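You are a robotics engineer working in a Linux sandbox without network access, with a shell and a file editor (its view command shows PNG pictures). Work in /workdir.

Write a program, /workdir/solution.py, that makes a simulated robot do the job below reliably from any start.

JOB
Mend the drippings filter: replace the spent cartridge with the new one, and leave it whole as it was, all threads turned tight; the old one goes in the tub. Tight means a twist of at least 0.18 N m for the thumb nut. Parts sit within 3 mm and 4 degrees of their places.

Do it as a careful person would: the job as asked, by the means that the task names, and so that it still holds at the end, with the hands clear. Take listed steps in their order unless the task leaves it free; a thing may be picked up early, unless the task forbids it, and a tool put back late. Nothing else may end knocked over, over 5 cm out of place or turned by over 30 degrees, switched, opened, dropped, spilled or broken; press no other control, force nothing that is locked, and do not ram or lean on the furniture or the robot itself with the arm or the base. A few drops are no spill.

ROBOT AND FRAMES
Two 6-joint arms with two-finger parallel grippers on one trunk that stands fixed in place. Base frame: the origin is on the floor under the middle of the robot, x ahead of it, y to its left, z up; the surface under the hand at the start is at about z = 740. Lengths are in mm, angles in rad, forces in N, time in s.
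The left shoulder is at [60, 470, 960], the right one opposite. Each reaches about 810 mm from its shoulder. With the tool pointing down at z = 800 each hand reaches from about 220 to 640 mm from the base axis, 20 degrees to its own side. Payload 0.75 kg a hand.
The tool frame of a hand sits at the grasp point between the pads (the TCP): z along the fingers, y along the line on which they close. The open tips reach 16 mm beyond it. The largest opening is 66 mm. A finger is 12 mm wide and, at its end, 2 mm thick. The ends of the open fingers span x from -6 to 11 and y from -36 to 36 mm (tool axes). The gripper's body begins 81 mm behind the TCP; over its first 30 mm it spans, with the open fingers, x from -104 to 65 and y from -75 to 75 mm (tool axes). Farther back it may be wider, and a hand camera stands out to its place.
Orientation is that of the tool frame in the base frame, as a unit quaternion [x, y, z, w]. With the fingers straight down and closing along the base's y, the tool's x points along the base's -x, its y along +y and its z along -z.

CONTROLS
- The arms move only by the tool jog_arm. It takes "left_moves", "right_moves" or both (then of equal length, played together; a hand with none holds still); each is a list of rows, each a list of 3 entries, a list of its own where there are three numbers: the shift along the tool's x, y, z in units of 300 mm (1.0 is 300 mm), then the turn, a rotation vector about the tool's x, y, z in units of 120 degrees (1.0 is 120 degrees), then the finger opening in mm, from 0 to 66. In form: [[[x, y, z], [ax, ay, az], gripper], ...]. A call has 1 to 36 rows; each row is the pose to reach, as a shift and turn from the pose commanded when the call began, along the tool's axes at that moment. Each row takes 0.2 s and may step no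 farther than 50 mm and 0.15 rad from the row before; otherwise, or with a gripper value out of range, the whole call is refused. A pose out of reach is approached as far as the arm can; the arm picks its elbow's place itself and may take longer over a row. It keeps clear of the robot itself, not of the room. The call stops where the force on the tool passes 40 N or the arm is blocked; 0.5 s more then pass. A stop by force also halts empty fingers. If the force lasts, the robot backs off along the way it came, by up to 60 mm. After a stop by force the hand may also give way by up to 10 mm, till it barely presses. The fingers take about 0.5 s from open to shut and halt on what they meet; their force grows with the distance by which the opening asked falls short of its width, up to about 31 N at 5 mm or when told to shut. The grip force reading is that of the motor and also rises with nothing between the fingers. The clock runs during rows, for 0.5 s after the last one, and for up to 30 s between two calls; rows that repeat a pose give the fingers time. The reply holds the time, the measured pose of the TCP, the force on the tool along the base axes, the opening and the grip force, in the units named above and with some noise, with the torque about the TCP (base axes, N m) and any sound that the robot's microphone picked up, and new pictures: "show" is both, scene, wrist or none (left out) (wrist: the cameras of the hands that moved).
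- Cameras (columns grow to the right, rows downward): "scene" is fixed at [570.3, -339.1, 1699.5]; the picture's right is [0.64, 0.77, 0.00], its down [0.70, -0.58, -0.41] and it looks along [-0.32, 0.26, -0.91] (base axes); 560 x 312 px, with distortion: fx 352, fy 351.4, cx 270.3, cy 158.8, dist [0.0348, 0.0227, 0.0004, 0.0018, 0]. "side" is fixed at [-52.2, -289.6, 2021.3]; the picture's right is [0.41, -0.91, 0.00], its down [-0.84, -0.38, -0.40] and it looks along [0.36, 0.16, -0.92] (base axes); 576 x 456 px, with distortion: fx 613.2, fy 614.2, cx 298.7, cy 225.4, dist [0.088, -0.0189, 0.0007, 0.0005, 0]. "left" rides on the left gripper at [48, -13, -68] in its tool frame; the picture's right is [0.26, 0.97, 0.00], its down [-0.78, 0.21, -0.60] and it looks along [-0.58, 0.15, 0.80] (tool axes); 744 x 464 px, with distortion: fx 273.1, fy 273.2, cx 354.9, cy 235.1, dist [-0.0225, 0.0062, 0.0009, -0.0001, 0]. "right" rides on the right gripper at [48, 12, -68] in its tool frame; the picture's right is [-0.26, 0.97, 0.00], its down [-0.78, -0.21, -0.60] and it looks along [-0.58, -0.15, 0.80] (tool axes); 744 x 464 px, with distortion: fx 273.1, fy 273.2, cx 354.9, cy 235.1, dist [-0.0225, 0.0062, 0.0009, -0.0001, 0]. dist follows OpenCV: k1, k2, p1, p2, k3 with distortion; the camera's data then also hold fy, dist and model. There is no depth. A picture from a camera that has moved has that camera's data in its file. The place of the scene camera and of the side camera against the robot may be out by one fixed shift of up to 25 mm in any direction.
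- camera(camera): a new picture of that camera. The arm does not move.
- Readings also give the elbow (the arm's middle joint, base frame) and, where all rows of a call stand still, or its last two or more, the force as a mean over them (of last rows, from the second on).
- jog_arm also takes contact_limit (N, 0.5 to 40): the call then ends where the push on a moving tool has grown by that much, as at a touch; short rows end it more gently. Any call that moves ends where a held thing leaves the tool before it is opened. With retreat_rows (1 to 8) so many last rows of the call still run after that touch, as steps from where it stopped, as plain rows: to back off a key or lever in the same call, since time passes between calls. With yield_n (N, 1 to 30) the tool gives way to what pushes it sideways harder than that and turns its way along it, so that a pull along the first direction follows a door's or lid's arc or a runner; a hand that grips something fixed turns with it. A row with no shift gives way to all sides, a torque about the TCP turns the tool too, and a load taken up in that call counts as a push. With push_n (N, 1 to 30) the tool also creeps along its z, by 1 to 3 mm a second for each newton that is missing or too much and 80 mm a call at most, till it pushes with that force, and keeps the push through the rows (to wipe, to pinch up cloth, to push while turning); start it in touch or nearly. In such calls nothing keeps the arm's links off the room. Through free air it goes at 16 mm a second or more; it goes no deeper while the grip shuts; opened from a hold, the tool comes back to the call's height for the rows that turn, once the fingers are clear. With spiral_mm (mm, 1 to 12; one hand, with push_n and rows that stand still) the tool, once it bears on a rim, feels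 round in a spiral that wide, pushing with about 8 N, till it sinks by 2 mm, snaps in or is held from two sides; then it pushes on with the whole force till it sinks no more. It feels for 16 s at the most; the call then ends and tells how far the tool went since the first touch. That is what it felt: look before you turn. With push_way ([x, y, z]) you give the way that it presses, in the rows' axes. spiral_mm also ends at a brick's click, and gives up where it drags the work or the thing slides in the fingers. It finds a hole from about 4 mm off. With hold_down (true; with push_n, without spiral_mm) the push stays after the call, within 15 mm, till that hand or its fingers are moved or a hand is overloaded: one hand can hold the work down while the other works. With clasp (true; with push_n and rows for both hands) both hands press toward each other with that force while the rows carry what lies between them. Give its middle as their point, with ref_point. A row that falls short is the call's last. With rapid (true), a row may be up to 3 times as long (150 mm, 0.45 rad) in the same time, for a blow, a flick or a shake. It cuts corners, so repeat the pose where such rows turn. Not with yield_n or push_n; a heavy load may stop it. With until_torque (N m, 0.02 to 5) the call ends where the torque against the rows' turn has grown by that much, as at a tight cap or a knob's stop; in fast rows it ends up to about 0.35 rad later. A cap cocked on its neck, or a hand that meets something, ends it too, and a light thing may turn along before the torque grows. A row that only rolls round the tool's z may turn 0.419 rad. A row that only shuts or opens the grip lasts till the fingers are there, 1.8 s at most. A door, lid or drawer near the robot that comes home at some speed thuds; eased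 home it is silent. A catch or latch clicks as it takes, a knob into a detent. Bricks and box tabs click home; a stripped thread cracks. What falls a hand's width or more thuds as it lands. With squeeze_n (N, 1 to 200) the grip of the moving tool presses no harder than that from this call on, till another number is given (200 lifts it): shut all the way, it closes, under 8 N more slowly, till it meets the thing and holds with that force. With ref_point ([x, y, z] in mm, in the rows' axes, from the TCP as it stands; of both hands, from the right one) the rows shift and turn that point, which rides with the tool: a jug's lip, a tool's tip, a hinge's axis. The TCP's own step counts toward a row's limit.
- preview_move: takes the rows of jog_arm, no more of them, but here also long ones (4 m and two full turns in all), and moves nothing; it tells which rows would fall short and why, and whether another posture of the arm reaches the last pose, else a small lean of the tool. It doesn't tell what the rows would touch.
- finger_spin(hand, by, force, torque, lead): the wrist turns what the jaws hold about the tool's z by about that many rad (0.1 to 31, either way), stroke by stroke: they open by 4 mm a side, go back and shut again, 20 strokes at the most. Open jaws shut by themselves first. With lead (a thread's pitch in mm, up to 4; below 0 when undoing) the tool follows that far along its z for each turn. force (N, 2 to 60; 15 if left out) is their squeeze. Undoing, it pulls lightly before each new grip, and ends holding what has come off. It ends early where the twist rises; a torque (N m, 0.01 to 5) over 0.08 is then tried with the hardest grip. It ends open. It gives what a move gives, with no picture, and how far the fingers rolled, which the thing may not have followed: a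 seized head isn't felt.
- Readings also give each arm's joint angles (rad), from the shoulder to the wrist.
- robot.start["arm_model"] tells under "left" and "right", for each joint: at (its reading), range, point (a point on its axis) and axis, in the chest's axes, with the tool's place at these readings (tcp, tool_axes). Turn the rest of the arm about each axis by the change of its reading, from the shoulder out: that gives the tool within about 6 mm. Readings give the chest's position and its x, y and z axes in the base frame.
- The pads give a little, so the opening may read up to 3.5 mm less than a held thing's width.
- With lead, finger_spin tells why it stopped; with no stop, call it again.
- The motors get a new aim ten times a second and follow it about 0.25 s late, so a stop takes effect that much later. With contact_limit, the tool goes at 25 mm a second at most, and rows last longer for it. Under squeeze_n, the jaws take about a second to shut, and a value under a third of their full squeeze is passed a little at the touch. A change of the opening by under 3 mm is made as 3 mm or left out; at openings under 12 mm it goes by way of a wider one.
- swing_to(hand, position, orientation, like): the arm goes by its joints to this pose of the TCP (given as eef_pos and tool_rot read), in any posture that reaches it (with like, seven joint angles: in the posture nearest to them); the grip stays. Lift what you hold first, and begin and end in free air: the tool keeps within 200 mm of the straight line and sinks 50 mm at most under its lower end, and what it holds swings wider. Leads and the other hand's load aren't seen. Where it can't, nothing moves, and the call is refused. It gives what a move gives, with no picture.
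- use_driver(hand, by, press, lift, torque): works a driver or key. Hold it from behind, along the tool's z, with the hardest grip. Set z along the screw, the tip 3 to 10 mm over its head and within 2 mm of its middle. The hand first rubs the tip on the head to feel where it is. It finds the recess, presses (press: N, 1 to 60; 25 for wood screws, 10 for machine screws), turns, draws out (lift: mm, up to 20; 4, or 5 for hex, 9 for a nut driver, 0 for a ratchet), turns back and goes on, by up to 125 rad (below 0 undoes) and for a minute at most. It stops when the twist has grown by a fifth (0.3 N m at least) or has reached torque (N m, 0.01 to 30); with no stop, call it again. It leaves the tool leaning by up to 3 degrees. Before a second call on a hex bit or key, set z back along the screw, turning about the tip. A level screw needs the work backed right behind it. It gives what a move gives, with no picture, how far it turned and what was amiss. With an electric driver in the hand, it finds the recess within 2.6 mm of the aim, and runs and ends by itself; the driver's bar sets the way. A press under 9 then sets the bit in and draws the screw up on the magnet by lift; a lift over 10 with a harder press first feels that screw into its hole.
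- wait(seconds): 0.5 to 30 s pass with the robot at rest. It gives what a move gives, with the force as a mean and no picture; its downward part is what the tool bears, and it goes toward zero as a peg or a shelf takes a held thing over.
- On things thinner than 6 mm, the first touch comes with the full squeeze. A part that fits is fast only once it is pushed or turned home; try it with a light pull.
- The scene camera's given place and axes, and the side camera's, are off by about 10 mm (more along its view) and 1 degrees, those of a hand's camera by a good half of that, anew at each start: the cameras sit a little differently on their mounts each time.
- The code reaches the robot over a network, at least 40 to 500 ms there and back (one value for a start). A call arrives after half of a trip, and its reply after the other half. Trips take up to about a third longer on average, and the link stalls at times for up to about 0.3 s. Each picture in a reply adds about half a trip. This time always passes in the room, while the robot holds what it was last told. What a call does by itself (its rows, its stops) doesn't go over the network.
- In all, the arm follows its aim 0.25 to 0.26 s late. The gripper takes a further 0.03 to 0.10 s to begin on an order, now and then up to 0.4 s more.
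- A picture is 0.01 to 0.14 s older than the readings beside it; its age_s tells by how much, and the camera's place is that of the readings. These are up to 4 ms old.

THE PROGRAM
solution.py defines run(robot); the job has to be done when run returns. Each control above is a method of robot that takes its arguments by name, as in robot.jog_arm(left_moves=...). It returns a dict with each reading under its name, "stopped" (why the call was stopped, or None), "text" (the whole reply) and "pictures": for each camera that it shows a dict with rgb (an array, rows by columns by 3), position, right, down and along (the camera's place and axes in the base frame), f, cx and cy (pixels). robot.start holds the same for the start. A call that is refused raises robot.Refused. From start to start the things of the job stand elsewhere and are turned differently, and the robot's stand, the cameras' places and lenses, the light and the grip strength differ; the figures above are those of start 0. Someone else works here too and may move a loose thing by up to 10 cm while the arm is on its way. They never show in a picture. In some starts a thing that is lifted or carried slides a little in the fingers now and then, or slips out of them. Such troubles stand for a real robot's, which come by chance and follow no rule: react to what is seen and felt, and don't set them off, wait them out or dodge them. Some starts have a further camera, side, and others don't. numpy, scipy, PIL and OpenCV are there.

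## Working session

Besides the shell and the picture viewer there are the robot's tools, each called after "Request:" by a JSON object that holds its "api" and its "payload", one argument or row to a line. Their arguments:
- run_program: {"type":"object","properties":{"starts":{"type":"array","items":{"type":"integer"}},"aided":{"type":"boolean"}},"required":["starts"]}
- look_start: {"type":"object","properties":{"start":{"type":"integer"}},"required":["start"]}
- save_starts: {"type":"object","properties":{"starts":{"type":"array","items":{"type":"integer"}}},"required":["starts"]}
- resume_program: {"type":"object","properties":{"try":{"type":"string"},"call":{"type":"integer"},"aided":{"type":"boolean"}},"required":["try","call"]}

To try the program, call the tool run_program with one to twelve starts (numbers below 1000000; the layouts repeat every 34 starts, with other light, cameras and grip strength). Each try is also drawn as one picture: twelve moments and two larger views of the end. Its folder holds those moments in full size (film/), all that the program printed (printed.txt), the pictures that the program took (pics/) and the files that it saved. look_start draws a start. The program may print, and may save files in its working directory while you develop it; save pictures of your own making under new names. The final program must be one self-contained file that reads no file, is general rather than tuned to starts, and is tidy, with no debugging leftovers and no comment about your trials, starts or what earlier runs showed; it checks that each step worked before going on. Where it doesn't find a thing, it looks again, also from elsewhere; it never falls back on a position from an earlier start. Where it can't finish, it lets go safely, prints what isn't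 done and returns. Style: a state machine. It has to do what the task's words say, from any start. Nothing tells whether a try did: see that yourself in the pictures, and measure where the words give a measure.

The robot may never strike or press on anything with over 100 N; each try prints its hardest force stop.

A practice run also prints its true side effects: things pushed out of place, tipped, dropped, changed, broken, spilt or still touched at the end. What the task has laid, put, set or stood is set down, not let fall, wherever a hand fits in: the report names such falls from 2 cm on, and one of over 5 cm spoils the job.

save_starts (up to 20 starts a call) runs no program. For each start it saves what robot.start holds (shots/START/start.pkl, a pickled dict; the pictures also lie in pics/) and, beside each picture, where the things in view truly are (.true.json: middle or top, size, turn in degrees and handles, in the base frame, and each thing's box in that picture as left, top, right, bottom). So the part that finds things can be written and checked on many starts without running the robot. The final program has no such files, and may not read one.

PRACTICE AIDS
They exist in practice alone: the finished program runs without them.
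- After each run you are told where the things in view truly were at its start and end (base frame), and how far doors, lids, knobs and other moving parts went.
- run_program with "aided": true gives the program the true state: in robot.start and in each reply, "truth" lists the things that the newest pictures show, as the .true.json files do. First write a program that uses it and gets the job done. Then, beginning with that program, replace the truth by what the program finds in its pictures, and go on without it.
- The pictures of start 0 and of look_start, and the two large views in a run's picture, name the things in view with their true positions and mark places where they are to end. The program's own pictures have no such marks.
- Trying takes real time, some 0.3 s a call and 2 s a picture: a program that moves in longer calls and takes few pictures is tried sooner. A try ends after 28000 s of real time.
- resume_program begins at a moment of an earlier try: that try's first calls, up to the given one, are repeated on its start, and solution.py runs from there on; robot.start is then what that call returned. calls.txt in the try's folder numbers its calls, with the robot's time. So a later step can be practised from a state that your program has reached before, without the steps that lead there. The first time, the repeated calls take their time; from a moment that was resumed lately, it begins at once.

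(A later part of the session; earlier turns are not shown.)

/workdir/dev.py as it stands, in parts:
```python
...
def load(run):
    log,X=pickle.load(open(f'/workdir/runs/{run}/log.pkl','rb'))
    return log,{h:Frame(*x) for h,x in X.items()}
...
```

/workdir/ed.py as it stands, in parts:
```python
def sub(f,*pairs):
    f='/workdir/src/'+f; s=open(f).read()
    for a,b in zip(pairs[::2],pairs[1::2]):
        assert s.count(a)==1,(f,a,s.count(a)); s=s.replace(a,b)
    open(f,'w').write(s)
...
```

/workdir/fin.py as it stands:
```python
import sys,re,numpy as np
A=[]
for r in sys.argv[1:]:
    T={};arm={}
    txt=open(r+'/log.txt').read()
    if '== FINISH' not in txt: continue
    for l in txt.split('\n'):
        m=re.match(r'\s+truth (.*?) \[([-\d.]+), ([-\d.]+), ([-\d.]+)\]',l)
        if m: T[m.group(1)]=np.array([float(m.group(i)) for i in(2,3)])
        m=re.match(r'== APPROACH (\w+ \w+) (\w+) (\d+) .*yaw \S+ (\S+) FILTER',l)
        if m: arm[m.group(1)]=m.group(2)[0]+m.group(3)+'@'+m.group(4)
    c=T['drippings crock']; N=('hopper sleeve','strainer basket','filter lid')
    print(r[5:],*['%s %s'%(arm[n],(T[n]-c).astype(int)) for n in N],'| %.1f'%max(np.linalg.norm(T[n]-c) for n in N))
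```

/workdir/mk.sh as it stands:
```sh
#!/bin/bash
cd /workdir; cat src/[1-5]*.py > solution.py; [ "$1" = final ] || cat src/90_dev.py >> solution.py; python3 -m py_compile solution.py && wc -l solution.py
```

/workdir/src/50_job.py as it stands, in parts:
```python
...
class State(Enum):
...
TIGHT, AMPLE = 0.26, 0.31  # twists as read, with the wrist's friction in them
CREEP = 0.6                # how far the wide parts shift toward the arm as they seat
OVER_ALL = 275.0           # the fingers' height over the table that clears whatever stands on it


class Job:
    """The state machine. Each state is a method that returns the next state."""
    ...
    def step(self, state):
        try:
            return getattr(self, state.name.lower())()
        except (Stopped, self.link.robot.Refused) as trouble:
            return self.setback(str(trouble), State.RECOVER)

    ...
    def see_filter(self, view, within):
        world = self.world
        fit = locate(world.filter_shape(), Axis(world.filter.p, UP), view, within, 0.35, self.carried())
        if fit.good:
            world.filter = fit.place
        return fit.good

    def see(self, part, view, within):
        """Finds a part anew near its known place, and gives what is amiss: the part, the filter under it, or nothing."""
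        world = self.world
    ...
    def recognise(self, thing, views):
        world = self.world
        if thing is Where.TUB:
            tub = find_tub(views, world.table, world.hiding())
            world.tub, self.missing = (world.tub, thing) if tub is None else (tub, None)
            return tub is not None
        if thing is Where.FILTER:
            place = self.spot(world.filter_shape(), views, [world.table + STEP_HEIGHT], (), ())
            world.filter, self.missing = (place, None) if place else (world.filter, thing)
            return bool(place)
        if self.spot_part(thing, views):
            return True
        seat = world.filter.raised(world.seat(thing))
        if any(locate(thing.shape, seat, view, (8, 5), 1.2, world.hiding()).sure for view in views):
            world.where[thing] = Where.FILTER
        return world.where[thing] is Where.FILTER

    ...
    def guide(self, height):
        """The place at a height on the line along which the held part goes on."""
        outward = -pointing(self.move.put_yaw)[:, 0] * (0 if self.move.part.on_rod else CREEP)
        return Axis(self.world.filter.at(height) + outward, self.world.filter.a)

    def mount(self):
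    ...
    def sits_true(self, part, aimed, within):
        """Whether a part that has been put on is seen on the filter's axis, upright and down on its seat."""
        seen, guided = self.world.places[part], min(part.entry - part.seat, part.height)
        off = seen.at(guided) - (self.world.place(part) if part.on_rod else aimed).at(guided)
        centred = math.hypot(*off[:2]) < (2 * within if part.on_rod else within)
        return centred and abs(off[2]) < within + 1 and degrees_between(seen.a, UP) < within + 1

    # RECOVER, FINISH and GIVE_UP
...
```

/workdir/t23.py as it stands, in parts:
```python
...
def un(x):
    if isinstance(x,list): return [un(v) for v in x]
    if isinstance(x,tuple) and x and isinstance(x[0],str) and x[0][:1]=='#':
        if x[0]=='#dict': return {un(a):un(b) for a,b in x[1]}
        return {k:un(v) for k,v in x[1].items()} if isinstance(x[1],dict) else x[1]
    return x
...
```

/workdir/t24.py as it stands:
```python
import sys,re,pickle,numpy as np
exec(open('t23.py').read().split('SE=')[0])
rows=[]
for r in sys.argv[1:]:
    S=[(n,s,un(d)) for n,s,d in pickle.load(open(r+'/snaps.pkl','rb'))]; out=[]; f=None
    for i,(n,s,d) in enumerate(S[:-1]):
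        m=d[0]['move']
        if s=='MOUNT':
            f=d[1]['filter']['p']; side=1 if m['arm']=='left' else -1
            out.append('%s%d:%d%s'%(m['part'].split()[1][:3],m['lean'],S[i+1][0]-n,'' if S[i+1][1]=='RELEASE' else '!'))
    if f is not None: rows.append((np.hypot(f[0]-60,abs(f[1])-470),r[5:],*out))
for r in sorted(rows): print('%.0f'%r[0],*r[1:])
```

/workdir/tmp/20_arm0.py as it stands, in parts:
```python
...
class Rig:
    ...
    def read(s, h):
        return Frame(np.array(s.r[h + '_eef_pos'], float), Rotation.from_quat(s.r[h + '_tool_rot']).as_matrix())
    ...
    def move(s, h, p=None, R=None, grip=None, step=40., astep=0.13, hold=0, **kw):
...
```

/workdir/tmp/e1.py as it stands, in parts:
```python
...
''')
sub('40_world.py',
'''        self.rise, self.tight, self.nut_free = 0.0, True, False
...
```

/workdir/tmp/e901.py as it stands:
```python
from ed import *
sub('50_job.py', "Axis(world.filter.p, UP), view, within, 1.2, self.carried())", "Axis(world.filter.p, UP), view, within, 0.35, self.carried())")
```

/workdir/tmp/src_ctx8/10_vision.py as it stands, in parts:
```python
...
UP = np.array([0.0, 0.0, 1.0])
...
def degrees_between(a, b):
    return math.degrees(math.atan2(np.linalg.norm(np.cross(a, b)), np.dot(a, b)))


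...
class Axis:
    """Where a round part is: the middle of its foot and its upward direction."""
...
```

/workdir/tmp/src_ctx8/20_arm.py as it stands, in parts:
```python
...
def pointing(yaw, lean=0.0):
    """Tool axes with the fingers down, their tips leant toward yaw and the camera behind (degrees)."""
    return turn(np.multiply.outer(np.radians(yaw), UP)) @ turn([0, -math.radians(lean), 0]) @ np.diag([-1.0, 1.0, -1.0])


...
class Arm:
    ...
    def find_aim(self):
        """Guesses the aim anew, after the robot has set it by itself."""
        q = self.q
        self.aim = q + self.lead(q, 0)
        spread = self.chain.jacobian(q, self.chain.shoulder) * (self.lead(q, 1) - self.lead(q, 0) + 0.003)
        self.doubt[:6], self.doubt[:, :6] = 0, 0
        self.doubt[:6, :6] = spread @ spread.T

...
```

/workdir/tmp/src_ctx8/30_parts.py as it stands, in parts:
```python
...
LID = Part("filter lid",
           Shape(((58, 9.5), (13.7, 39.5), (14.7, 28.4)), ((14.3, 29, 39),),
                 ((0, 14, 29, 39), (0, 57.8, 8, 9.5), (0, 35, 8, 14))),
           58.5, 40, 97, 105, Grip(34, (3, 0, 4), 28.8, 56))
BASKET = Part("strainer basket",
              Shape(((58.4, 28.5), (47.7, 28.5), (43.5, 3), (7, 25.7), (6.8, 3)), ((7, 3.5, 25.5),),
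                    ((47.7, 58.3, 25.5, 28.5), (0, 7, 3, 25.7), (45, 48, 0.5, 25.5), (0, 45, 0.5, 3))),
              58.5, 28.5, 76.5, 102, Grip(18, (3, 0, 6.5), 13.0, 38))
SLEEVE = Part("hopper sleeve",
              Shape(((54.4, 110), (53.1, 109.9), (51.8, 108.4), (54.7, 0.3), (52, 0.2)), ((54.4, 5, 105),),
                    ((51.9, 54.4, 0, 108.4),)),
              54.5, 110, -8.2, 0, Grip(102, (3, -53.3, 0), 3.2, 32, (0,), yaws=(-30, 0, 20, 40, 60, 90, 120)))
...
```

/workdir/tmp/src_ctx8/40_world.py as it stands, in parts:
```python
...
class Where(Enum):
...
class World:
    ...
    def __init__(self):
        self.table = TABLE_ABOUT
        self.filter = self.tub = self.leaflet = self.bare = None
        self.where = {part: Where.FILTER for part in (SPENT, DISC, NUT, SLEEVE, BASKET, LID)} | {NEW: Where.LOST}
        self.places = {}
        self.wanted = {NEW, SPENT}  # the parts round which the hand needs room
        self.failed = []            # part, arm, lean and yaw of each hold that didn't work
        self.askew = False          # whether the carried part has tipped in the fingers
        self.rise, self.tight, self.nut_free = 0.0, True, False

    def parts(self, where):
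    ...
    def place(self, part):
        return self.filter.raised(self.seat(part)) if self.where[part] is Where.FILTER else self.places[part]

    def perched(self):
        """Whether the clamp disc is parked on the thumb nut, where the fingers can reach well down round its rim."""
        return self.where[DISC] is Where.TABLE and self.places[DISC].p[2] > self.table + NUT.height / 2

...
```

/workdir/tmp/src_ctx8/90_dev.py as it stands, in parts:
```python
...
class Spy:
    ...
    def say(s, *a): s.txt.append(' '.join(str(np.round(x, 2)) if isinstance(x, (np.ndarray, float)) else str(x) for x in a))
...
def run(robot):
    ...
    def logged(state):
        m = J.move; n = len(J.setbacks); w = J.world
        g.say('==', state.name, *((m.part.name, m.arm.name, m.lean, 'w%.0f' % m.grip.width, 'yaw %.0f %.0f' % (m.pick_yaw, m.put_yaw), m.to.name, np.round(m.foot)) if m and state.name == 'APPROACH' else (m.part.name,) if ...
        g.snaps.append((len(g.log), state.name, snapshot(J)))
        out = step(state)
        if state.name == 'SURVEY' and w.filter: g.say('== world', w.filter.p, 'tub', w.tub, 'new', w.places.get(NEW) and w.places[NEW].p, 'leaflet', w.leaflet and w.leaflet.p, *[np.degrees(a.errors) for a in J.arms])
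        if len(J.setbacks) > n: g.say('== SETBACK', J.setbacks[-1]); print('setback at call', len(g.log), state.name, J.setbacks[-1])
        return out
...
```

```bash
cd /workdir && python3 fin.py runs/040_* && python3 t23.py runs/040_* && python3 tight.py runs/040_* && python3 t24.py runs/040_*
```

```text
040_start101 l0@7 [0 1] l15@-53 [ 0 -1] l15@-53 [0 0] | 1.0
040_start102 l0@7 [0 1] l0@-53 [0 2] l15@-53 [0 3] | 3.0
040_start103 l0@17 [0 1] l15@-42 [-1  1] l15@-43 [-1  1] | 1.4
040_start104 l0@-35 [-1  0] l0@-56 [-1  1] l0@-56 [-1  1] | 1.4
040_start105 l0@9 [0 0] l15@-51 [ 0 -1] l15@-51 [-1 -1] | 1.4
040_start106 r0@41 [-1 -1] r0@61 [ 0 -1] r0@61 [ 1 -1] | 1.4
040_start107 l0@23 [1 0] r0@59 [1 1] r0@60 [1 2] | 2.2
040_start108 l0@12 [1 0] l15@-48 [1 0] l15@-48 [0 0] | 1.0
040_start109 l0@-29 [0 0] l0@-49 [0 1] l0@-49 [1 2] | 2.2
040_start110 l0@2 [0 1] l15@-58 [0 1] r15@57 [1 1] | 1.4
040_start111 l0@-21 [1 0] l0@-41 [0 0] l0@-41 [1 0] | 1.0
040_start112 l0@-42 [0 1] l15@-42 [0 2] l0@-42 [0 2] | 2.0
hopper sleeve 12 seen-aimed | true final | true at last look | seen-crock(vertical) | tilt*105
   [ 0.53  0.54 -0.11  0.38 -0.73  0.38 -0.03  0.34  0.02 -0.05] 
   [0.55 0.51 0.59 0.57 0.59 0.55 0.46 0.3  0.1  0.09]
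strainer basket 12 seen-aimed | true final | true at last look | seen-crock(vertical) | tilt*105
   [-0.05 -0.16  0.43  0.24 -0.02  0.44 -0.32  0.03 -0.45  0.35] 
   [0.54 0.5  0.95 0.66 0.74 0.59 0.15 0.15 0.4  0.41]
filter lid 12 seen-aimed | true final | true at last look | seen-crock(vertical) | tilt*105
   [-0.16  0.2   0.27  0.49 -0.13  0.17 -0.37  0.01 -0.14  0.01] 
   [0.51 0.5  1.26 0.97 1.19 0.93 0.21 0.2  0.15 0.12]
040_start101 grip 33 Fz 13 (-124|413,10,-90) (-122|413,9,-91) STOP (121|413,9,-91) 12 11 14 19 28 30 30 35 (76|413,9,-91) (76|413,9,-91)
040_start102 grip 33 Fz 15 (167|397,43,-111) (169|396,43,-112) STOP (49|396,43,-112) 10 15 16 18 17 22 19 32 29 30 36 (1|396,43,-112) (1|396,43,-112)
040_start103 grip 34 Fz 14 (157|488,89,-152) (158|488,89,-153) STOP (36|488,89,-153) 21 15 22 31 29 32 42 (9|488,89,-153) (9|488,89,-153)
040_start104 grip 33 Fz 14 (-139|357,52,-140) (-133|356,53,-141) STOP (99|356,53,-141) 4 8 13 23 21 27 26 32 33 42 (56|356,53,-141) (55|356,53,-141)
040_start105 grip 33 Fz 12 (-128|412,48,-82) (-127|412,48,-82) STOP (125|412,48,-82) 11 15 20 21 19 17 13 18 20 33 29 36 (92|411,48,-83) (92|411,48,-83)
040_start106 grip 33 Fz 17 (167|300,-42,-119) (170|300,-42,-119) STOP (47|300,-42,-119) 10 12 17 12 27 24 27 37 35 (7|300,-42,-119) (8|300,-42,-120)
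040_start107 grip 33 Fz 13 (157|305,-70,-81) (160|305,-71,-81) STOP (47|305,-71,-81) 11 8 21 29 37 33 (15|304,-71,-81) (15|304,-71,-81)
040_start108 grip 33 Fz 12 (173|430,64,-51) (173|430,64,-51) STOP (62|430,64,-51) 12 7 13 27 19 20 18 8 16 24 29 43 (27|430,65,-51) (27|430,65,-51)
040_start109 grip 33 Fz 14 (164|384,102,-77) (166|384,103,-77) STOP (35|384,103,-77) 10 6 8 25 25 30 35 35 (1|384,103,-77) (1|384,103,-77)
040_start110 grip 33 Fz 10 (-139|360,-16,-89) (-136|360,-16,-89) STOP (86|360,-16,-89) 20 14 20 16 13 21 26 27 33 23 35 38 (59|360,-16,-89) (58|360,-16,-89)
040_start111 grip 31 Fz 7 (-129|444,151,-44) (-127|444,151,-44) STOP (99|444,151,-44) 16 22 24 15 16 21 24 23 29 39 38 (72|443,151,-44) (72|443,151,-44)
040_start112 grip 33 Fz 17 (167|419,157,-45) (174|419,157,-45) STOP (58|419,156,-44) 10 7 15 15 6 35 35 41 (17|419,156,-44) (17|419,156,-44)
464 040_start107 car15:18 dis0:11 nut0:9 sle0:23 bas0:14 lid0:13
477 040_start112 car15:17 dis0:12 nut0:11 sle0:20 bas15:13 lid0:8
488 040_start106 car15:14 dis0:13 nut0:7 sle0:19 bas0:14 lid0:10
489 040_start109 car30:23 dis0:14 nut0:11 sle0:16 bas0:13 lid0:16
502 040_start111 car30:16 dis0:11 nut0:10 sle0:11 bas0:15 lid0:15
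507 040_start104 car15:14 dis0:10 nut0:7 sle0:11 bas0:11 lid0:10
536 040_start102 car15:16 dis0:12 nut0:8 sle0:15 bas0:14 lid15:11
545 040_start110 car15:13 dis0:13 nut0:10 sle0:10 bas15:10 lid15:18
546 040_start105 car30:26 dis0:10 nut0:7 sle0:11 bas15:19 lid15:13
547 040_start108 car30:23 dis0:8 nut0:12 sle0:10 bas15:20 lid15:10
571 040_start103 car15:21 dis0:10 nut0:19 sle0:12 bas15:13 lid15:11
575 040_start101 car15:13 dis0:10 nut0:7 sle0:16 bas15:11 lid15:10
```

```bash
cd /workdir && grep -n "== " runs/040_start102/log.txt | tail -22; cat lg.sh
```

```text
588:== RELEASE thumb nut rise 6.2
596:== CHOOSE rise 5.9
597:== APPROACH thumb nut left 0 w27 yaw -53 -53 FILTER [385.  41. 879.] rise 5.9
606:== TIGHTEN thumb nut rise 6.0
727:== CHOOSE rise -0.3
728:== APPROACH hopper sleeve left 0 w3 yaw -13 7 FILTER [384.  42. 819.] rise -0.3
738:== GRASP hopper sleeve rise -0.3
747:== MOUNT hopper sleeve rise -0.3
771:== RELEASE hopper sleeve rise -0.3
779:== CHOOSE rise -0.3
780:== APPROACH strainer basket left 0 w13 yaw -38 -53 FILTER [385.  42. 904.] rise -0.3
790:== GRASP strainer basket rise -0.3
797:== MOUNT strainer basket rise -0.3
816:== RELEASE strainer basket rise -0.3
824:== CHOOSE rise -0.3
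825:== APPROACH filter lid left 15 w29 yaw -17 -53 FILTER [385.  43. 924.] rise -0.3
835:== GRASP filter lid rise -0.3
843:== MOUNT filter lid rise -0.3
859:== RELEASE filter lid rise -0.3
868:== CHOOSE rise -0.3
869:== FINISH filter lid rise -0.3
871:== cpu 77.05
#!/bin/bash
# lg.sh RUN FROM TO : log lines from call FROM to call TO
awk -v a=${2:-0} -v b=${3:-99999} '/^[0-9]/{n=$1} n>=a&&n<=b' /workdir/runs/$1/log.txt | sed -E 's/ +/ /g; s/\[ /[/g; s/ \]/]/g; s/show=wrist/PIC/; s/squeeze_n=/sq/; s/ share//; s/truth/T/; s/ None//g; s/head pan.*//' | grep -v -E "T (tub|scrap|kit|label|drippings filter|green|red)" | cut -c1-${4:-170}
```

```bash
cd /workdir && sed -n 728,870p runs/040_start102/log.txt | sed -E 's/ +/ /g; s/\[ /[/g; s/ \]/]/g; s/show=wrist/PIC/; s/squeeze_n=/sq/; s/ share//; s/truth/T/; s/ None//g; s/head pan.*//' | grep -v -E "T (tub|scrap|kit|label|drippings filter|green|red)" | cut -c1-150
```

```text
== APPROACH hopper sleeve left 0 w3 yaw -13 7 FILTER [384. 42. 819.] rise -0.3
414 l 12 t 799.2 [380. 94.7 952.3] [0. 0.2] F [12 -14 0] Tz -0.07 roll 1.01 gap 31.7 
415 l 1 PIC t 800.2 [380. 94.8 952.4] [0. 0.2] F [10 -13 0] Tz -0.03 roll 1.01 gap 31.7 
 fit see_filter 0.78/260 [384.7 40.8 826.4] [-0. -0.1] moved [0.2 -0.8 -1.] 
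416 l 15 t 804.8 [400.4 446.2 880.8] [-0.5 0.3] F [1 -1 5] Tz 0.02 roll -0.13 gap 31.7 
417 l 1 PIC t 805.8 [400.2 446.2 880.3] [-0.6 0.3] F [0 -1 5] Tz 0.0 roll -0.13 gap 31.7 
 fit see 0.69/446 [391.9 393.2 739.3] [0.4 -0.3] moved [0.3 0.2 -0.3] 
418 l 3 t 808.2 [402.8 444.2 855.6] [-0.9 0.3] F [2 0 5] Tz 0.03 roll -0.13 gap 31.7 
419 l 1 PIC t 809.3 [402.6 444.1 855.4] [-0.9 0.3] F [1 0 5] Tz 0.0 roll -0.13 gap 31.7 
 fit see 0.70/336 [391.9 393. 739.2] [0.4 -0.3] moved [-0. -0.3 -0.1] 
== GRASP hopper sleeve rise -0.3
420 l 1 t 811.0 [406.2 443.6 854.7] [0.2 0.2] F [8 0 0] Tz 0.02 roll -0.14 gap 31.7 
421 l 3 t 812.4 [406.5 443.4 842.] [-0.4 0.3] F [-6 1 3] Tz -0.02 roll -0.13 gap 31.7 
422 l 1 t 813.5 [406.9 443.2 841.9] [-0.3 0.3] F [6 0 0] Tz 0.07 roll -0.14 gap 31.7 
423 l 2 sq200 t 814.9 [407. 443.4 841.7] [-0.1 0.3] F [8 -1 0] Tz 0.05 roll -0.14 gap 2.9 
424 l 4 t 816.6 [403.2 443.8 864.] [-0.6 0.4] F [0 0 -12] Tz 0.04 roll -0.14 gap 2.9 
425 l 1 PIC t 817.7 [403.7 443.8 864.3] [-0.5 0.5] F [1 0 -11] Tz 0.04 roll -0.14 gap 2.9 
 T hopper sleeve [396.0, 396.0, 817.0] -134.0 1
 fit see_held 0.75/269 [387.7 394.6 761.5] [0.6 -1.] moved [-0. 0.9 2.1] 
== MOUNT hopper sleeve rise -0.3
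426 l 19 t 823.0 [381. 93.2 1015.7] [0.4 -0.3] F [11 -13 2] Tz -0.03 roll 1.00 gap 2.9 
427 l 1 PIC t 824.0 [380.7 93.3 1015.7] [0.4 -0.3] F [12 -12 2] Tz 0.0 roll 1.00 gap 2.9 
 T hopper sleeve [396.0, 42.0, 968.0] -114.0 1
 fit see_held 0.78/272 [384.9 40.6 913.2] [-0.2 -0.2] moved [0.1 0.1 2.3] 
428 l 8 t 827.0 [380.7 94.3 930.9] [0.1 -0.1] F [0 -2 3] Tz 0.06 roll 1.00 gap 2.9 
429 l 1 t 828.0 [380.1 94. 930.7] [-0.1 -0.2] F [11 -14 -4] Tz -0.06 roll 1.03 gap 2.9 
430 l 1 t 829.1 [379.8 94.8 931.1] [-0.2 -0.] F [2 -4 -9] Tz 0.01 roll 1.03 gap 2.9 
431 l 1 t 830.2 [380.6 94.4 931.9] [0.1 -0.2] F [7 -10 -5] Tz 0.04 roll 1.02 gap 2.9 
432 l 1 t 831.2 [379.3 93.9 930.2] [-0.2 -0.4] F [7 -9 1] Tz -0.04 roll 1.05 gap 2.9 
433 l 1 PIC t 832.3 [379.1 94.2 929.6] [-0.2 -0.4] F [6 -8 0] Tz -0.05 roll 1.04 gap 2.9 
 T hopper sleeve [396.0, 44.0, 882.0] -111.0 0
 fit see_held 0.68/270 [384.7 41.8 827.1] [0.5 -0.2] moved [-0. 0.1 2.5] 
 fit see_filter 0.70/141 [384.7 40.8 827.1] [-0. -0.] moved [0. -0. 0.7] 
434 l 1 t 833.9 [379. 94.7 929.7] [-0.2 -0.3] F [10 -11 -3] Tz 0.0 roll 1.05 gap 2.9 
435 l 1 t 835.0 [379.3 94.8 932.1] [0. -0.5] F [8 -8 -6] Tz 0.0 roll 1.07 gap 2.9 
436 l 1 t 836.2 [380.3 93.4 932.1] [0.4 -0.9] F [-2 2 -4] Tz 0.05 roll 1.03 gap 2.9 
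437 l 1 t 837.2 [380.9 93.7 932.2] [0.6 -0.7] F [-3 2 -4] Tz 0.03 roll 1.00 gap 2.9 
438 l 1 PIC t 838.3 [381. 93.7 932.2] [0.6 -0.7] F [-2 3 -3] Tz 0.06 roll 1.00 gap 2.9 
 T hopper sleeve [396.0, 43.0, 885.0] -114.0 1
 fit see_held 0.69/270 [385.4 40.5 830.] [-0.3 0.1] moved [-0. -0. 2.4] 
 fit see_filter 0.73/129 [384.6 41. 827.5] [-0. -0.] moved [-0.1 0.2 0.3] 
439 l 3 t 840.4 [381.5 94.4 922.5] [0.1 -0.5] F [1 -3 4] Tz -0.04 roll 0.99 gap 2.9 
440 l 3 t 841.8 [381.8 94.3 922.1] [0.1 -0.6] F [1 -4 17] Tz 0.0 roll 0.99 gap 2.9 
== RELEASE hopper sleeve rise -0.3
441 l 1 t 842.9 [381.5 94.6 922.4] [0.1 -0.5] F [-6 7 -6] Tz 0.0 roll 0.99 gap 2.9 
442 l 2 sq200 t 844.3 [381.4 94.6 922.6] [0. -0.5] F [-2 2 -2] Tz -0.01 roll 0.99 gap 31.7 
443 l 4 t 846.0 [381.7 94.5 966.1] [0.1 -0.6] F [1 -1 -7] Tz 0.01 roll 0.99 gap 31.7 
444 l 1 PIC t 847.1 [381.7 94.8 966.6] [0.1 -0.6] F [0 -1 -7] Tz 0.0 roll 0.99 gap 31.7 
 T hopper sleeve [396.0, 44.0, 875.0] -114.0 0
 fit see_filter 0.70/405 [384.3 41.8 827.7] [0.3 0.1] moved [-0.3 0.8 0.3] 
 fit see 0.79/324 [384.1 42.3 819.8] [0.4 -0.2] moved [-0.2 0.6 0.3] 
== CHOOSE rise -0.3
== APPROACH strainer basket left 0 w13 yaw -38 -53 FILTER [385. 42. 904.] rise -0.3
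445 l 12 t 851.5 [387.2 41.1 980.1] [-0.2 -0.3] F [-13 17 -6] Tz 0.06 roll -0.00 gap 37.8 
446 l 1 PIC t 852.5 [387.2 41.1 980.2] [-0.2 -0.3] F [-13 16 -6] Tz 0.04 roll -0.00 gap 37.8 
 fit see_filter 0.65/523 [384.3 42.4 827.6] [0.1 0.1] moved [-0. 0.6 -0.1] 
447 l 20 t 858.1 [364.1 227.1 807.3] [-0.5 -0.1] F [1 -2 4] Tz 0.03 roll -0.01 gap 37.8 
448 l 1 PIC t 859.1 [364. 227.3 806.8] [-0.6 -0.] F [1 -1 5] Tz 0.0 roll -0.01 gap 37.8 
 fit see 0.74/403 [362.1 230. 739.1] [0.5 0.] moved [-0.1 -0.1 -0.3] 
449 l 3 t 861.6 [364.4 228.4 779.6] [-0.5 -0.1] F [2 -2 6] Tz 0.01 roll -0.01 gap 37.8 
450 l 1 PIC t 862.6 [364.3 228.9 779.1] [-0.5 -0.1] F [2 -2 5] Tz -0.02 roll -0.01 gap 37.8 
 fit see 0.76/388 [362.2 230. 739.1] [0.4 -0.2] moved [0.1 -0.1 0.] 
== GRASP strainer basket rise -0.3
451 l 3 t 864.6 [364.3 227.9 764.2] [-0.3 0.1] F [-8 6 5] Tz 0.02 roll -0.01 gap 37.8 
452 l 2 sq200 t 866.1 [365.1 227.5 763.5] [-0.2 0.] F [-4 4 4] Tz 0.04 roll -0.01 gap 13.1 
453 l 4 t 867.7 [365.1 227.3 788.2] [-0.1 -0.1] F [0 -1 -9] Tz -0.05 roll -0.01 gap 13.1 
454 l 1 PIC t 868.8 [365.4 227.2 788.7] [-0. -0.2] F [0 0 -9] Tz -0.04 roll -0.01 gap 13.1 
 T strainer basket [372.0, 232.0, 779.0] -97.0 0
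 fit see_held 0.73/311 [362.9 229.3 764.4] [0.2 -0.] moved [0.3 -0.3 2.6] 
== MOUNT strainer basket rise -0.3
455 l 20 t 874.2 [387.9 40.5 965.8] [-0.2 0.] F [6 -6 4] Tz 0.0 roll -0.00 gap 13.1 
456 l 1 PIC t 875.3 [387.8 40.7 965.1] [-0.3 0.1] F [1 -1 2] Tz 0.0 roll -0.00 gap 13.1 
 T strainer basket [397.0, 45.0, 955.0] -111.0 0
 fit see_held 0.66/310 [385.8 43.4 940.8] [0.2 -0.3] moved [0. -0.1 2.4] 
457 l 1 t 876.9 [387.3 39.8 957.1] [-0.4 -0.1] F [17 -21 2] Tz -0.01 roll -0.00 gap 13.1 
458 l 1 t 877.9 [386.8 40.4 958.5] [-0.4 -0.] F [-9 12 -6] Tz 0.01 roll -0.00 gap 13.1 
459 l 1 t 879.0 [387.2 39.9 958.3] [-0.3 -0.1] F [1 -3 -2] Tz -0.02 roll -0.00 gap 13.1 
460 l 1 t 880.0 [386.3 39.1 958.4] [-0.6 -0.4] F [3 -4 -1] Tz -0.01 roll -0.00 gap 13.1 
461 l 1 t 881.1 [386.6 39.3 958.5] [-0.5 -0.3] F [2 -4 -1] Tz 0.01 roll -0.00 gap 13.1 
462 l 1 PIC t 882.2 [386.7 39.4 958.5] [-0.5 -0.3] F [3 -4 0] Tz -0.01 roll -0.00 gap 13.1 
 T strainer basket [396.0, 44.0, 948.0] -111.0 1
 fit see_held 0.68/310 [384.7 41.9 934.1] [0.5 0.1] moved [0. -0. 2.5] 
463 l 3 t 884.1 [387.2 39.8 949.8] [-0.3 -0.3] F [16 -20 3] Tz 0.0 roll -0.01 gap 13.1 
464 l 3 t 885.6 [386.9 40.1 942.1] [-0.3 -0.3] F [16 -20 2] Tz 0.0 roll -0.01 gap 13.1 
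465 l 3 t 887.0 [386.7 39.9 935.9] [-0.3 -0.4] F [10 -12 0] Tz -0.03 roll -0.01 gap 13.1 
466 l 3 t 888.5 [386.9 39.8 928.4] [-0. -0.5] F [3 -3 10] Tz -0.02 roll -0.01 gap 13.1 
467 l 3 t 890.0 [387.2 39.4 928.2] [0.2 -0.8] F [0 0 12] Tz -0.01 roll -0.01 gap 13.1 
468 l 1 t 891.0 [386.7 40.2 928.4] [0.1 -0.6] F [3 -6 -2] Tz -0.06 roll 0.02 gap 13.1 
== RELEASE strainer basket rise -0.3
469 l 1 t 892.1 [386.7 40.3 928.5] [0.1 -0.6] F [-2 2 -4] Tz -0.04 roll 0.02 gap 13.1 
470 l 2 sq200 t 893.6 [387.1 40.4 928.8] [0.2 -0.5] F [-1 0 -3] Tz 0.03 roll 0.02 gap 38.1 
471 l 4 t 895.3 [387.1 40.3 972.3] [0.3 -0.8] F [-13 18 -6] Tz -0.02 roll 0.02 gap 38.1 
472 l 1 PIC t 896.3 [387.3 40.2 972.1] [0.2 -0.7] F [-10 13 -4] Tz -0.03 roll 0.02 gap 38.1 
 T strainer basket [396.0, 45.0, 918.0] -110.0 0
 fit see_filter 0.65/251 [384.7 43.5 827.3] [0. -0.2] moved [0.4 1.1 -0.3] 
 fit see 0.70/401 [384.7 43.3 903.8] [-0. -0.3] moved [0. 0. 0.] 
== CHOOSE rise -0.3
== APPROACH filter lid left 15 w29 yaw -17 -53 FILTER [385. 43. 924.] rise -0.3
473 l 6 t 899.7 [385.8 42.5 997.7] [9.1 -11.8] F [12 -15 4] Tz 0.04 roll 0.00 gap 56.0 
474 l 1 PIC t 900.8 [385.6 42.6 997.7] [9.1 -11.9] F [11 -15 2] Tz 0.05 roll 0.00 gap 56.0 
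 fit see_filter 0.67/238 [384.3 43.7 826.9] [0. -0.1] moved [-0.4 0.2 -0.4] 
475 l 17 t 905.7 [538.5 325.4 819.] [14.2 -4.1] F [2 -2 4] Tz 0.06 roll 0.01 gap 56.0 
476 l 1 PIC t 906.8 [538.4 325.5 818.6] [14.2 -4.1] F [3 -1 5] Tz 0.02 roll 0.01 gap 56.0 
 fit see 0.81/188 [537.6 327. 737.9] [0. -0.1] moved [-0. -0.1 -0.3] 
477 l 3 t 909.2 [538.5 325.8 792.1] [14.2 -4.] F [2 -1 4] Tz 0.0 roll 0.01 gap 56.0 
478 l 1 PIC t 910.3 [538.4 326. 791.8] [14.2 -4.] F [0 0 4] Tz 0.01 roll 0.01 gap 56.0 
 fit see 0.75/190 [538. 327.1 737.9] [-0.1 -0.2] moved [0.4 0.1 -0.1] 
== GRASP filter lid rise -0.3
479 l 3 t 912.2 [538.3 326.3 776.6] [13.9 -4.3] F [-3 1 5] Tz -0.04 roll -0.00 gap 56.0 
480 l 1 t 913.3 [539.5 326.2 776.1] [14.2 -4.5] F [5 -1 -2] Tz 0.01 roll -0.01 gap 56.0 
481 l 2 sq200 t 914.8 [539.7 326.3 776.3] [14.3 -4.4] F [0 -1 0] Tz -0.01 roll -0.01 gap 28.8 
482 l 4 t 916.4 [538.7 327.2 798.3] [13.9 -4.1] F [0 0 -9] Tz 0.02 roll -0.01 gap 28.8 
483 l 1 PIC t 917.5 [539.1 327.5 799.] [13.9 -4.1] F [0 0 -9] Tz 0.06 roll -0.01 gap 28.8 
 T filter lid [547.0, 331.0, 782.0] -74.0 0
 fit see_held 0.78/149 [537.4 328.2 760.9] [0.1 -0.7] moved [0.3 -0.3 2.8] 
== MOUNT filter lid rise -0.3
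484 l 19 t 922.7 [386.5 41.9 987.1] [8.5 -11.7] F [2 -1 4] Tz 0.04 roll -0.00 gap 28.8 
485 l 1 PIC t 923.8 [386.2 42.2 986.] [8.5 -11.6] F [1 -1 3] Tz 0.0 roll 0.00 gap 28.8 
 T filter lid [397.0, 45.0, 968.0] -110.0 1
 fit see_held 0.73/150 [385. 43.5 948.1] [0.8 -0.4] moved [0.1 -0.1 2.7] 
486 l 3 t 925.7 [386. 41.6 972.8] [8.9 -11.8] F [12 -16 1] Tz 0.03 roll -0.00 gap 28.8 
487 l 1 t 926.8 [386.3 41.7 972.8] [9. -11.9] F [0 -1 -2] Tz -0.02 roll 0.01 gap 28.8 
488 l 1 t 927.9 [384.8 43. 972.3] [8.5 -11.5] F [-7 8 -6] Tz 0.06 roll -0.01 gap 28.8 
489 l 1 t 928.9 [385.8 42.1 973.1] [8.8 -11.8] F [0 -1 -6] Tz -0.01 roll -0.00 gap 28.8 
490 l 1 PIC t 930.0 [386.2 42.1 973.8] [8.9 -11.9] F [0 0 -7] Tz 0.01 roll -0.00 gap 28.8 
 T filter lid [397.0, 45.0, 956.0] -110.0 0
 fit see_held 0.73/150 [385.2 43.3 935.9] [0.3 -0.1] moved [0. 0. 2.5] 
491 l 3 t 931.9 [386. 41.5 967.6] [9.1 -12.1] F [11 -15 2] Tz 0.02 roll 0.00 gap 28.8 
492 l 3 t 933.4 [386.6 41.2 962.4] [9.7 -12.5] F [2 2 13] Tz -0.06 roll 0.00 gap 28.8 
493 l 3 t 934.9 [386.6 40.4 962.4] [9.9 -12.7] F [6 -4 18] Tz -0.07 roll 0.00 gap 28.8 
494 l 1 t 935.9 [385.3 42.3 962.9] [9.7 -12.2] F [2 -2 -5] Tz 0.01 roll 0.01 gap 28.8 
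== RELEASE filter lid rise -0.3
495 l 1 t 937.0 [385.4 42.9 963.2] [9.7 -12.1] F [-5 6 -4] Tz -0.02 roll 0.01 gap 28.8 
496 l 2 sq200 t 938.4 [385.8 42.9 963.6] [9.8 -12.] F [-3 5 -3] Tz 0.01 roll 0.01 gap 55.7 
497 l 4 t 940.1 [385.9 43.2 1006.2] [9.8 -11.9] F [1 0 -7] Tz 0.01 roll 0.01 gap 55.7 
498 l 1 PIC t 941.2 [385.7 43.1 1006.9] [9.8 -12.] F [1 -1 -6] Tz -0.01 roll 0.01 gap 55.7 
 T new cartridge [396.0, 43.0, 851.0] 32.0 0
 T filter lid [396.0, 46.0, 945.0] -109.0 0
 fit see_filter 0.80/156 [383.8 44.9 827.8] [0.3 -0.2] moved [-0.5 1.2 0.9] 
 fit see 0.83/186 [384.3 44.7 924.8] [0.6 -0.2] moved [0. 0. 0.] 
== CHOOSE rise -0.3
== FINISH filter lid rise -0.3
499 l 18 t 946.4 [238. 379.1 1089.8] [0.1 -0.1] F [7 -5 4] Tz 0.0 roll 0.21 gap 65.9 
```

```bash
cd /workdir && cat > t31.py <<'E'
import sys,re,pickle,numpy as np
exec(open('t23.py').read().split('SE=')[0])
SE={'hopper sleeve':(-8.2,8),'strainer basket':(76.5,25.5),'filter lid':(97,8)}; A=[]
for r in sys.argv[1:]:
    if '== FINISH' not in open(r+'/log.txt').read(): continue
    S=[(n,s,un(d)) for n,s,d in pickle.load(open(r+'/snaps.pkl','rb'))]; L,_=pickle.load(open(r+'/log2.pkl','rb'))
    def truth(n):
        T={}
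        for e in L[:n]:
            for t in e[2].get('truth',[]) if e[2].get('pictures') else []:
                if 'centre' in t: T[t['name']]=np.array(t['centre'][:2])
        return T
    T=truth(len(L)); inc={}; ex={}
    for i,(n,s,d) in enumerate(S[:-1]):
        m=d[0]['move']
        if s=='RELEASE' and m['to']=='FILTER' and m['part'] in SE:
            p=m['part']; seat,g=SE[p]; w0,w1=d[1],S[i+1][2][1]
            at=lambda a,h:(a['p']+h*a['a'])[:2]
            seen=at(w1['places'][p],g); inc[p]=seen-at(w0['filter'],seat+g)
            if p=='hopper sleeve': ex['same']=seen-at(w1['filter'],0); ex['top']=at(w1['places'][p],110)-at(w0['filter'],0)
            if p=='strainer basket': ex['tilt']=w0['filter']['a'][:2]*105
            ex['w'+p]=at(w1['filter'],seat+g)-at(w0['filter'],seat+g)
    N=list(SE); tr=[T[p]-T['drippings crock'] for p in N]
    for k in (0,1): A.append([inc[p][k] for p in N]+[t[k] for t in tr]+[ex[e][k] for e in ('same','top','tilt')])
A=np.array(A); print(len(A))
rms=lambda v:np.sqrt(np.mean(v**2))
s,b,l,ts,tb,tl,same,top,tilt=A.T
print('true rms',rms(ts),rms(tb),rms(tl),'true incr',rms(tb-ts),rms(tl-tb))
print('inc rms',rms(s),rms(b),rms(l))
print('resid sleeve',rms(ts-s),rms(ts-same),rms(ts-top),rms(ts-tilt),' basket',rms(tb-ts-b),'lid',rms(tl-tb-l))
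print('resid cum basket',rms(tb-s-b),rms(tb-same-b),rms(tb-b),rms(tb-tilt-b),'lid',rms(tl-s-b-l),rms(tl-same-b-l),rms(tl-b-l),rms(tl-tilt-b-l))
for name,y,X in (('sleeve',ts,[s,same,top,tilt]),('basket',tb,[s,b]),('basket',tb,[s,b,same,top,tilt]),('lid',tl,[s,b,l]),('lid',tl,[s,b,l,same,top,tilt])):
    X=np.array(X).T; c=np.linalg.lstsq(X,y,rcond=None)[0]; print(name,c,rms(y-X@c))
print(np.corrcoef([s,b,l]))
E
python3 t31.py runs/040_* ; python3 t31.py runs/039_* runs/036_*;  python3 t31.py runs/040_* runs/039_* runs/036_*
```

```text
24
true rms 0.67700320038633 0.9128709291752769 1.1902380714238083 true incr 0.7359800721939872 0.6454972243679028
inc rms 0.7520195046884303 0.5382512051090285 0.5349249803184931
resid sleeve 0.7575869918329974 0.6724183159393912 0.4417678867580138 0.7305133400684577  basket 0.5136578018604779 lid 0.48011709192528307
resid cum basket 0.7644611449234623 0.7296557206510083 0.7673577566450513 0.8200825043392289 lid 0.5677837589193103 0.5454564819496341 0.6889015100059347 0.8700532433443364
sleeve [-0.37  0.65  1.04  0.06] 0.3787989751847919
basket [0.54 0.76] 0.6554805400454089
basket [ 0.5   0.54 -0.11  0.57  0.6 ] 0.43410100285581354
lid [0.68 0.43 1.47] 0.4068572038328134
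lid [ 0.79  0.38  1.28 -0.05  0.09  0.41] 0.34731626402610716
[[1.   0.22 0.09]
 [0.22 1.   0.57]
 [0.09 0.57 1.  ]]
42
true rms 0.6725927091345493 0.9258200997725514 1.185226520443204 true incr 0.6725927091345493 0.6362090102803518
inc rms 0.7287893513335342 0.5057472904593832 0.578556253386369
resid sleeve 0.5496130141882482 0.43243074252877195 0.5533120250504953 0.8396259741071577  basket 0.5785623404027787 lid 0.5885185322035129
resid cum basket 0.7622867318075193 0.6590983514620912 0.8747682563925345 0.8687621652757175 lid 0.8194322056381707 0.6921682519759853 0.8780524641892288 0.8874361188230474
sleeve [ 0.52  0.64 -0.34  0.25] 0.397712948538916
basket [0.69 0.63] 0.699278371452101
basket [0.36 0.92 0.56 0.12 0.28] 0.6010855438764383
lid [0.61 0.49 1.04] 0.7230780496514929
lid [0.19 0.78 0.98 0.68 0.21 0.16] 0.6460093849446695
[[1.   0.05 0.24]
 [0.05 1.   0.45]
 [0.24 0.45 1.  ]]
66
true rms 0.674199862463242 0.9211323729436766 1.1870513506545997 true incr 0.6963106238227914 0.6396021490668313
inc rms 0.7373213664738428 0.517803024312101 0.5630816432488654
resid sleeve 0.6331934544494511 0.5323669271223784 0.5155504421613964 0.8016687932533808  basket 0.5558382712603744 lid 0.5515703307222853
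resid cum basket 0.7630781443850406 0.6855962462116986 0.8373056476513627 0.8513825736783605 lid 0.7379207622545333 0.6427051719177397 0.8143694756198736 0.8811547506208179
sleeve [0.21 0.32 0.41 0.13] 0.45688806384099223
basket [0.64 0.67] 0.6861427165963729
basket [0.28 0.84 0.24 0.5  0.26] 0.570996184045334
lid [0.63 0.49 1.17] 0.6368583666758706
lid [0.27 0.68 1.07 0.47 0.31 0.16] 0.567794959605658
[[1.   0.11 0.2 ]
 [0.11 1.   0.48]
 [0.2  0.48 1.  ]]
```

```bash
cd /workdir && cat >> t31.py <<'E'
print('top: basket',rms(tb-top-b),'lid',rms(tl-top-b-l), 'mix',rms(tb-(top+same)/2-b),rms(tl-(top+same)/2-b-l))
print('max incr', np.hypot(*b.reshape(-1,2).T).max(), np.sort(np.hypot(*l.reshape(-1,2).T))[-5:], np.sort(np.hypot(*top.reshape(-1,2).T))[-5:])
E
python3 t31.py runs/040_* runs/039_* runs/036_* | tail -2; python3 t31.py runs/040_* | tail -2; cat rs.sh; cat x5.py; cat ed.py
```

```text
top: basket 0.6230507133455337 lid 0.6615108724958441 mix 0.6074692488156759 0.6043467319070389
max incr 1.4445715352401478 [1.11 1.14 1.2  1.36 1.5 ] [1.02 1.1  1.34 1.48 1.71]
top: basket 0.5329718692574389 lid 0.5808244737143038 mix 0.5448768552763146 0.45398509540483284
max incr 1.258381240376579 [0.83 1.01 1.04 1.11 1.36] [0.69 0.82 1.02 1.34 1.71]
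#!/bin/bash
# rs.sh RUN CALL [STATE] [experiment.py] : build a solution that resumes from a snapshot
cd /workdir; ./mk.sh >/dev/null
python3 - "$@" <<'PY'
import sys,pickle,zlib,base64
run,call=sys.argv[1],int(sys.argv[2]); st=sys.argv[3] if len(sys.argv)>3 and sys.argv[3]!='-' else None
S=[s for s in pickle.load(open(f'/workdir/runs/{run}/snaps.pkl','rb')) if s[0]==call]; print([s[1] for s in S])
b=base64.b64encode(zlib.compress(pickle.dumps(S))).decode()
open('/workdir/solution.py','a').write(f"\nimport zlib,base64\nSNAPS={{'r':zlib.decompress(base64.b64decode('{b}'))}}\nRESUME=('r',{call},{st!r})\n"+(open(sys.argv[4]).read() if len(sys.argv)>4 else ''))
PY
def EXPERIMENT(J, g):
    J.arm.find_aim()
    t = J.sees_tipped(J.arm.look()); print('tipped', t)
    J.world.askew = t
    J.go(J.holding(J.guide(82)), step=12); J.redo = J.move.part
    s = J.setback('x')
    while s not in (State.DONE, State.TIGHTEN): s = J.step(s)
def sub(f,*pairs):
    f='/workdir/src/'+f; s=open(f).read()
    for a,b in zip(pairs[::2],pairs[1::2]):
        assert s.count(a)==1,(f,a,s.count(a)); s=s.replace(a,b)
    open(f,'w').write(s)
def block(f,start,end,new):
    f='/workdir/src/'+f; s=open(f).read(); assert s.count(start)==1,(start,s.count(start)); i=s.index(start); j=s.index(end,i+1)
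    open(f,'w').write(s[:i]+new+s[j:])
```

```bash
cd /workdir && cat > tmp/e902.py <<'E'
from ed import *
sub('40_world.py',
"""        self.askew = False          # whether the carried part has tipped in the fingers
""",
"""        self.askew = False          # whether the carried part has tipped in the fingers
        self.astray = {}            # how far each wide part has come to lie beside the crock's axis
""",
"""    def perched(self):
""",
"""    def astray_under(self, part):
        \"\"\"How far the wide part that bears this one lies beside the crock's axis.\"\"\"
        return self.astray.get({BASKET: SLEEVE, LID: BASKET}.get(part), np.zeros(3))

    def perched(self):
""")
sub('50_job.py',
"""CREEP = 0.6                # how far the wide parts shift toward the arm as they seat
""",
"""CREEP = 0.6                # how far the wide parts shift toward the arm as they seat
PLAY = 1.2                 # how far one of them can be set off the one below it
""",
"""        outward = -pointing(self.move.put_yaw)[:, 0] * (0 if self.move.part.on_rod else CREEP)
        return Axis(self.world.filter.at(height) + outward, self.world.filter.a)
""",
"""        world, part = self.world, self.move.part
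        outward = -pointing(self.move.put_yaw)[:, 0] * (0 if part.on_rod else CREEP)
        astray = world.astray_under(part)
        back = -astray * PLAY / max(PLAY, np.linalg.norm(astray))
        return Axis(world.filter.at(height) + outward + back, world.filter.a)
""",
"""        seen, guided = self.world.places[part], min(part.entry - part.seat, part.height)
        off = seen.at(guided) - (self.world.place(part) if part.on_rod else aimed).at(guided)
        centred = math.hypot(*off[:2]) < (2 * within if part.on_rod else within)
        return centred and abs(off[2]) < within + 1 and degrees_between(seen.a, UP) < within + 1
""",
"""        world = self.world
        seen, rim = world.places[part], part.shape.edges[0][1]
        off = seen.at(rim) - (world.place(part) if part.on_rod else aimed).at(rim) + world.astray_under(part)
        if not part.on_rod:
            world.astray[part] = off * [1, 1, 0]
        centred = math.hypot(*off[:2]) < (2 * within if part.on_rod else within)
        return centred and abs(off[2]) < within + 1 and degrees_between(seen.a, UP) < within + 1
""",
"""            world.where[thing] = Where.FILTER
        return""",
"""            world.where[thing], self.redo = Where.FILTER, self.redo if thing.on_rod else thing
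        return""")
sub('90_dev.py',
"""        if len(J.setbacks) > n:""",
"""        if state.name == 'RELEASE' and m.part in w.astray and m.to is Where.FILTER: g.say('== astray', m.part.name, w.astray[m.part])
        if len(J.setbacks) > n:""")
E
PYTHONPATH=. python3 tmp/e902.py && cat > x6.py <<'E'
def EXPERIMENT(J, g):
    global PLAY
    PLAY = 5
    J.arm.find_aim(); w = J.world; w.astray = {SLEEVE: np.array([0, 3.0, 0])}
    real = J.sits_true
    def st(part, aimed, within):
        real(part, aimed, within); print(part.name, 'off under', np.round(w.astray[part] - w.astray_under(part), 2), 'z', np.round(w.places[part].p[2] - aimed.p[2], 1), np.round(np.degrees(w.places[part].a[:2]), 1))
        if part is BASKET: w.astray[BASKET] = np.array([0, -2.5, 0])
        return True
    J.sits_true = st
    s = State.MOUNT
    while s is not State.DONE: s = J.step(s)
E
./rs.sh 040_start102 454 MOUNT x6.py
```

```text
['MOUNT']
```

Request:
{"api": "resume_program", "payload": {
  "try": "040_start102",
  "call": 454,
  "aided": true
}}

```text
start 102: the program crashed; ended at 951 s after 46 calls; force stops 0; side effects: none; picture: runs/041_start102/film.png
truly, at the start (base frame, mm): drippings crock middle [397.0, 43.0, 816.0], turned -112.0 degrees; new cartridge middle [396.0, -121.0, 757.0], turned -10.0 degrees; hopper sleeve middle [397.0, 43.0, 875.0], turned -112.0 degrees; strainer basket middle [397.0, 43.0, 918.0], turned -112.0 degrees; filter lid middle [397.0, 43.0, 945.0], turned -112.0 degrees; scrap top [355.0, -305.0, 744.0], turned -113.0 degrees; tub middle [355.0, -305.0, 760.0], turned -113.0 degrees; drippings filter leaflet middle [659.0, 24.0, 873.0], turned -75.0 degrees
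truly, at the end (base frame, mm): drippings crock middle [396.0, 43.0, 816.0], turned -112.0 degrees; new cartridge middle [396.0, 43.0, 851.0], turned 32.0 degrees; hopper sleeve middle [396.0, 43.0, 875.0], turned -114.0 degrees; strainer basket middle [395.0, 44.0, 918.0], turned -109.0 degrees; filter lid middle [396.0, 44.0, 945.0], turned -111.0 degrees; spent cartridge middle [352.0, -298.0, 761.0], turned -58.0 degrees; scrap top [356.0, -303.0, 744.0], turned -113.0 degrees; tub middle [356.0, -303.0, 760.0], turned -113.0 degrees; kit label middle [347.0, 650.0, 815.0], turned -90.0 degrees; label feeder middle [373.0, 650.0, 777.0], turned -90.0 degrees
truly, parts that move: green box right inner wall turns from 90 (shut) to 0 (open) degrees: 0 at the start, 0 to 0 on the way, 0 at the end; green box right wall top turns from 90 (shut) to 0 (open) degrees: 0 at the start, 0 to 0 on the way, 0 at the end; green box right lid wing turns from 90 (shut) to 0 (open) degrees: 0 at the start, 0 to 0 on the way, 0 at the end
strainer basket off under [ 0.41 -2.39 -0.  ] z -0.4 [ 0.1 -0.1]
filter lid off under [-0.1   2.19  0.  ] z 1.1 [ 0.5 -0.2]
The new cartridge is in, the filter is whole and tight, and the spent one is in the tub.
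Traceback (most recent call last):
  File "solution.py", line 1957, in run
    finally: g.say('== cpu', time.process_time() - t0); g.dump(); locate = plain
                                                        ~~~~~~^^
  File "solution.py", line 1900, in dump
    pickle.dump(s.snaps, open('snaps.pkl', 'wb'))
    ~~~~~~~~~~~^^^^^^^^^^^^^^^^^^^^^^^^^^^^^^^^^^
AttributeError: Can't get local object 'EXPERIMENT.<locals>.st'
```

```bash
cd /workdir && ./lg.sh 041_start102 0 99 150
```

```text
awk: fatal: cannot open file `/workdir/runs/041_start102/log.txt' for reading: No such file or directory
```

```bash
cd /workdir && cat > x6.py <<'E'
def EXPERIMENT(J, g):
    global PLAY
    PLAY = 5
    J.arm.find_aim(); w = J.world; w.astray = {SLEEVE: np.array([0, 3.0, 0])}
    real = Job.sits_true
    def st(J, part, aimed, within):
        real(J, part, aimed, within); print(part.name, 'off under', np.round(w.astray[part] - w.astray_under(part), 2), 'z', np.round(w.places[part].p[2] - aimed.p[2], 1), np.round(np.degrees(w.places[part].a[:2]), 1))
        if part is BASKET: w.astray[BASKET] = np.array([0, -2.5, 0])
        return True
    Job.sits_true = st
    s = State.MOUNT
    while s is not State.DONE: s = J.step(s)
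E
./rs.sh 040_start102 454 MOUNT x6.py
```

```text
['MOUNT']
```

Request:
{"api": "resume_program", "payload": {
  "try": "040_start102",
  "call": 454,
  "aided": true
}}

```text
start 102: the program ran to its end; ended at 948 s after 46 calls; force stops 0; side effects: none; picture: runs/042_start102/film.png
truly, at the start (base frame, mm): drippings crock middle [397.0, 43.0, 816.0], turned -112.0 degrees; new cartridge middle [396.0, -121.0, 757.0], turned -10.0 degrees; hopper sleeve middle [397.0, 43.0, 875.0], turned -112.0 degrees; strainer basket middle [397.0, 43.0, 918.0], turned -112.0 degrees; filter lid middle [397.0, 43.0, 945.0], turned -112.0 degrees; scrap top [355.0, -305.0, 744.0], turned -113.0 degrees; tub middle [355.0, -305.0, 760.0], turned -113.0 degrees; drippings filter leaflet middle [659.0, 24.0, 873.0], turned -75.0 degrees
truly, at the end (base frame, mm): drippings crock middle [396.0, 43.0, 816.0], turned -112.0 degrees; hopper sleeve middle [396.0, 43.0, 875.0], turned -114.0 degrees; strainer basket middle [395.0, 44.0, 918.0], turned -110.0 degrees; filter lid middle [395.0, 45.0, 945.0], turned -111.0 degrees; spent cartridge middle [352.0, -298.0, 761.0], turned -58.0 degrees; scrap top [356.0, -303.0, 744.0], turned -113.0 degrees; tub middle [356.0, -303.0, 760.0], turned -113.0 degrees; kit label middle [347.0, 650.0, 815.0], turned -90.0 degrees; label feeder middle [373.0, 650.0, 777.0], turned -90.0 degrees
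strainer basket off under [-0.43 -2.22 -0.  ] z -0.6 [ 0.1 -0.3]
filter lid off under [-0.96  3.07  0.  ] z 0.8 [ 0.6 -0.1]
The new cartridge is in, the filter is whole and tight, and the spent one is in the tub.
```

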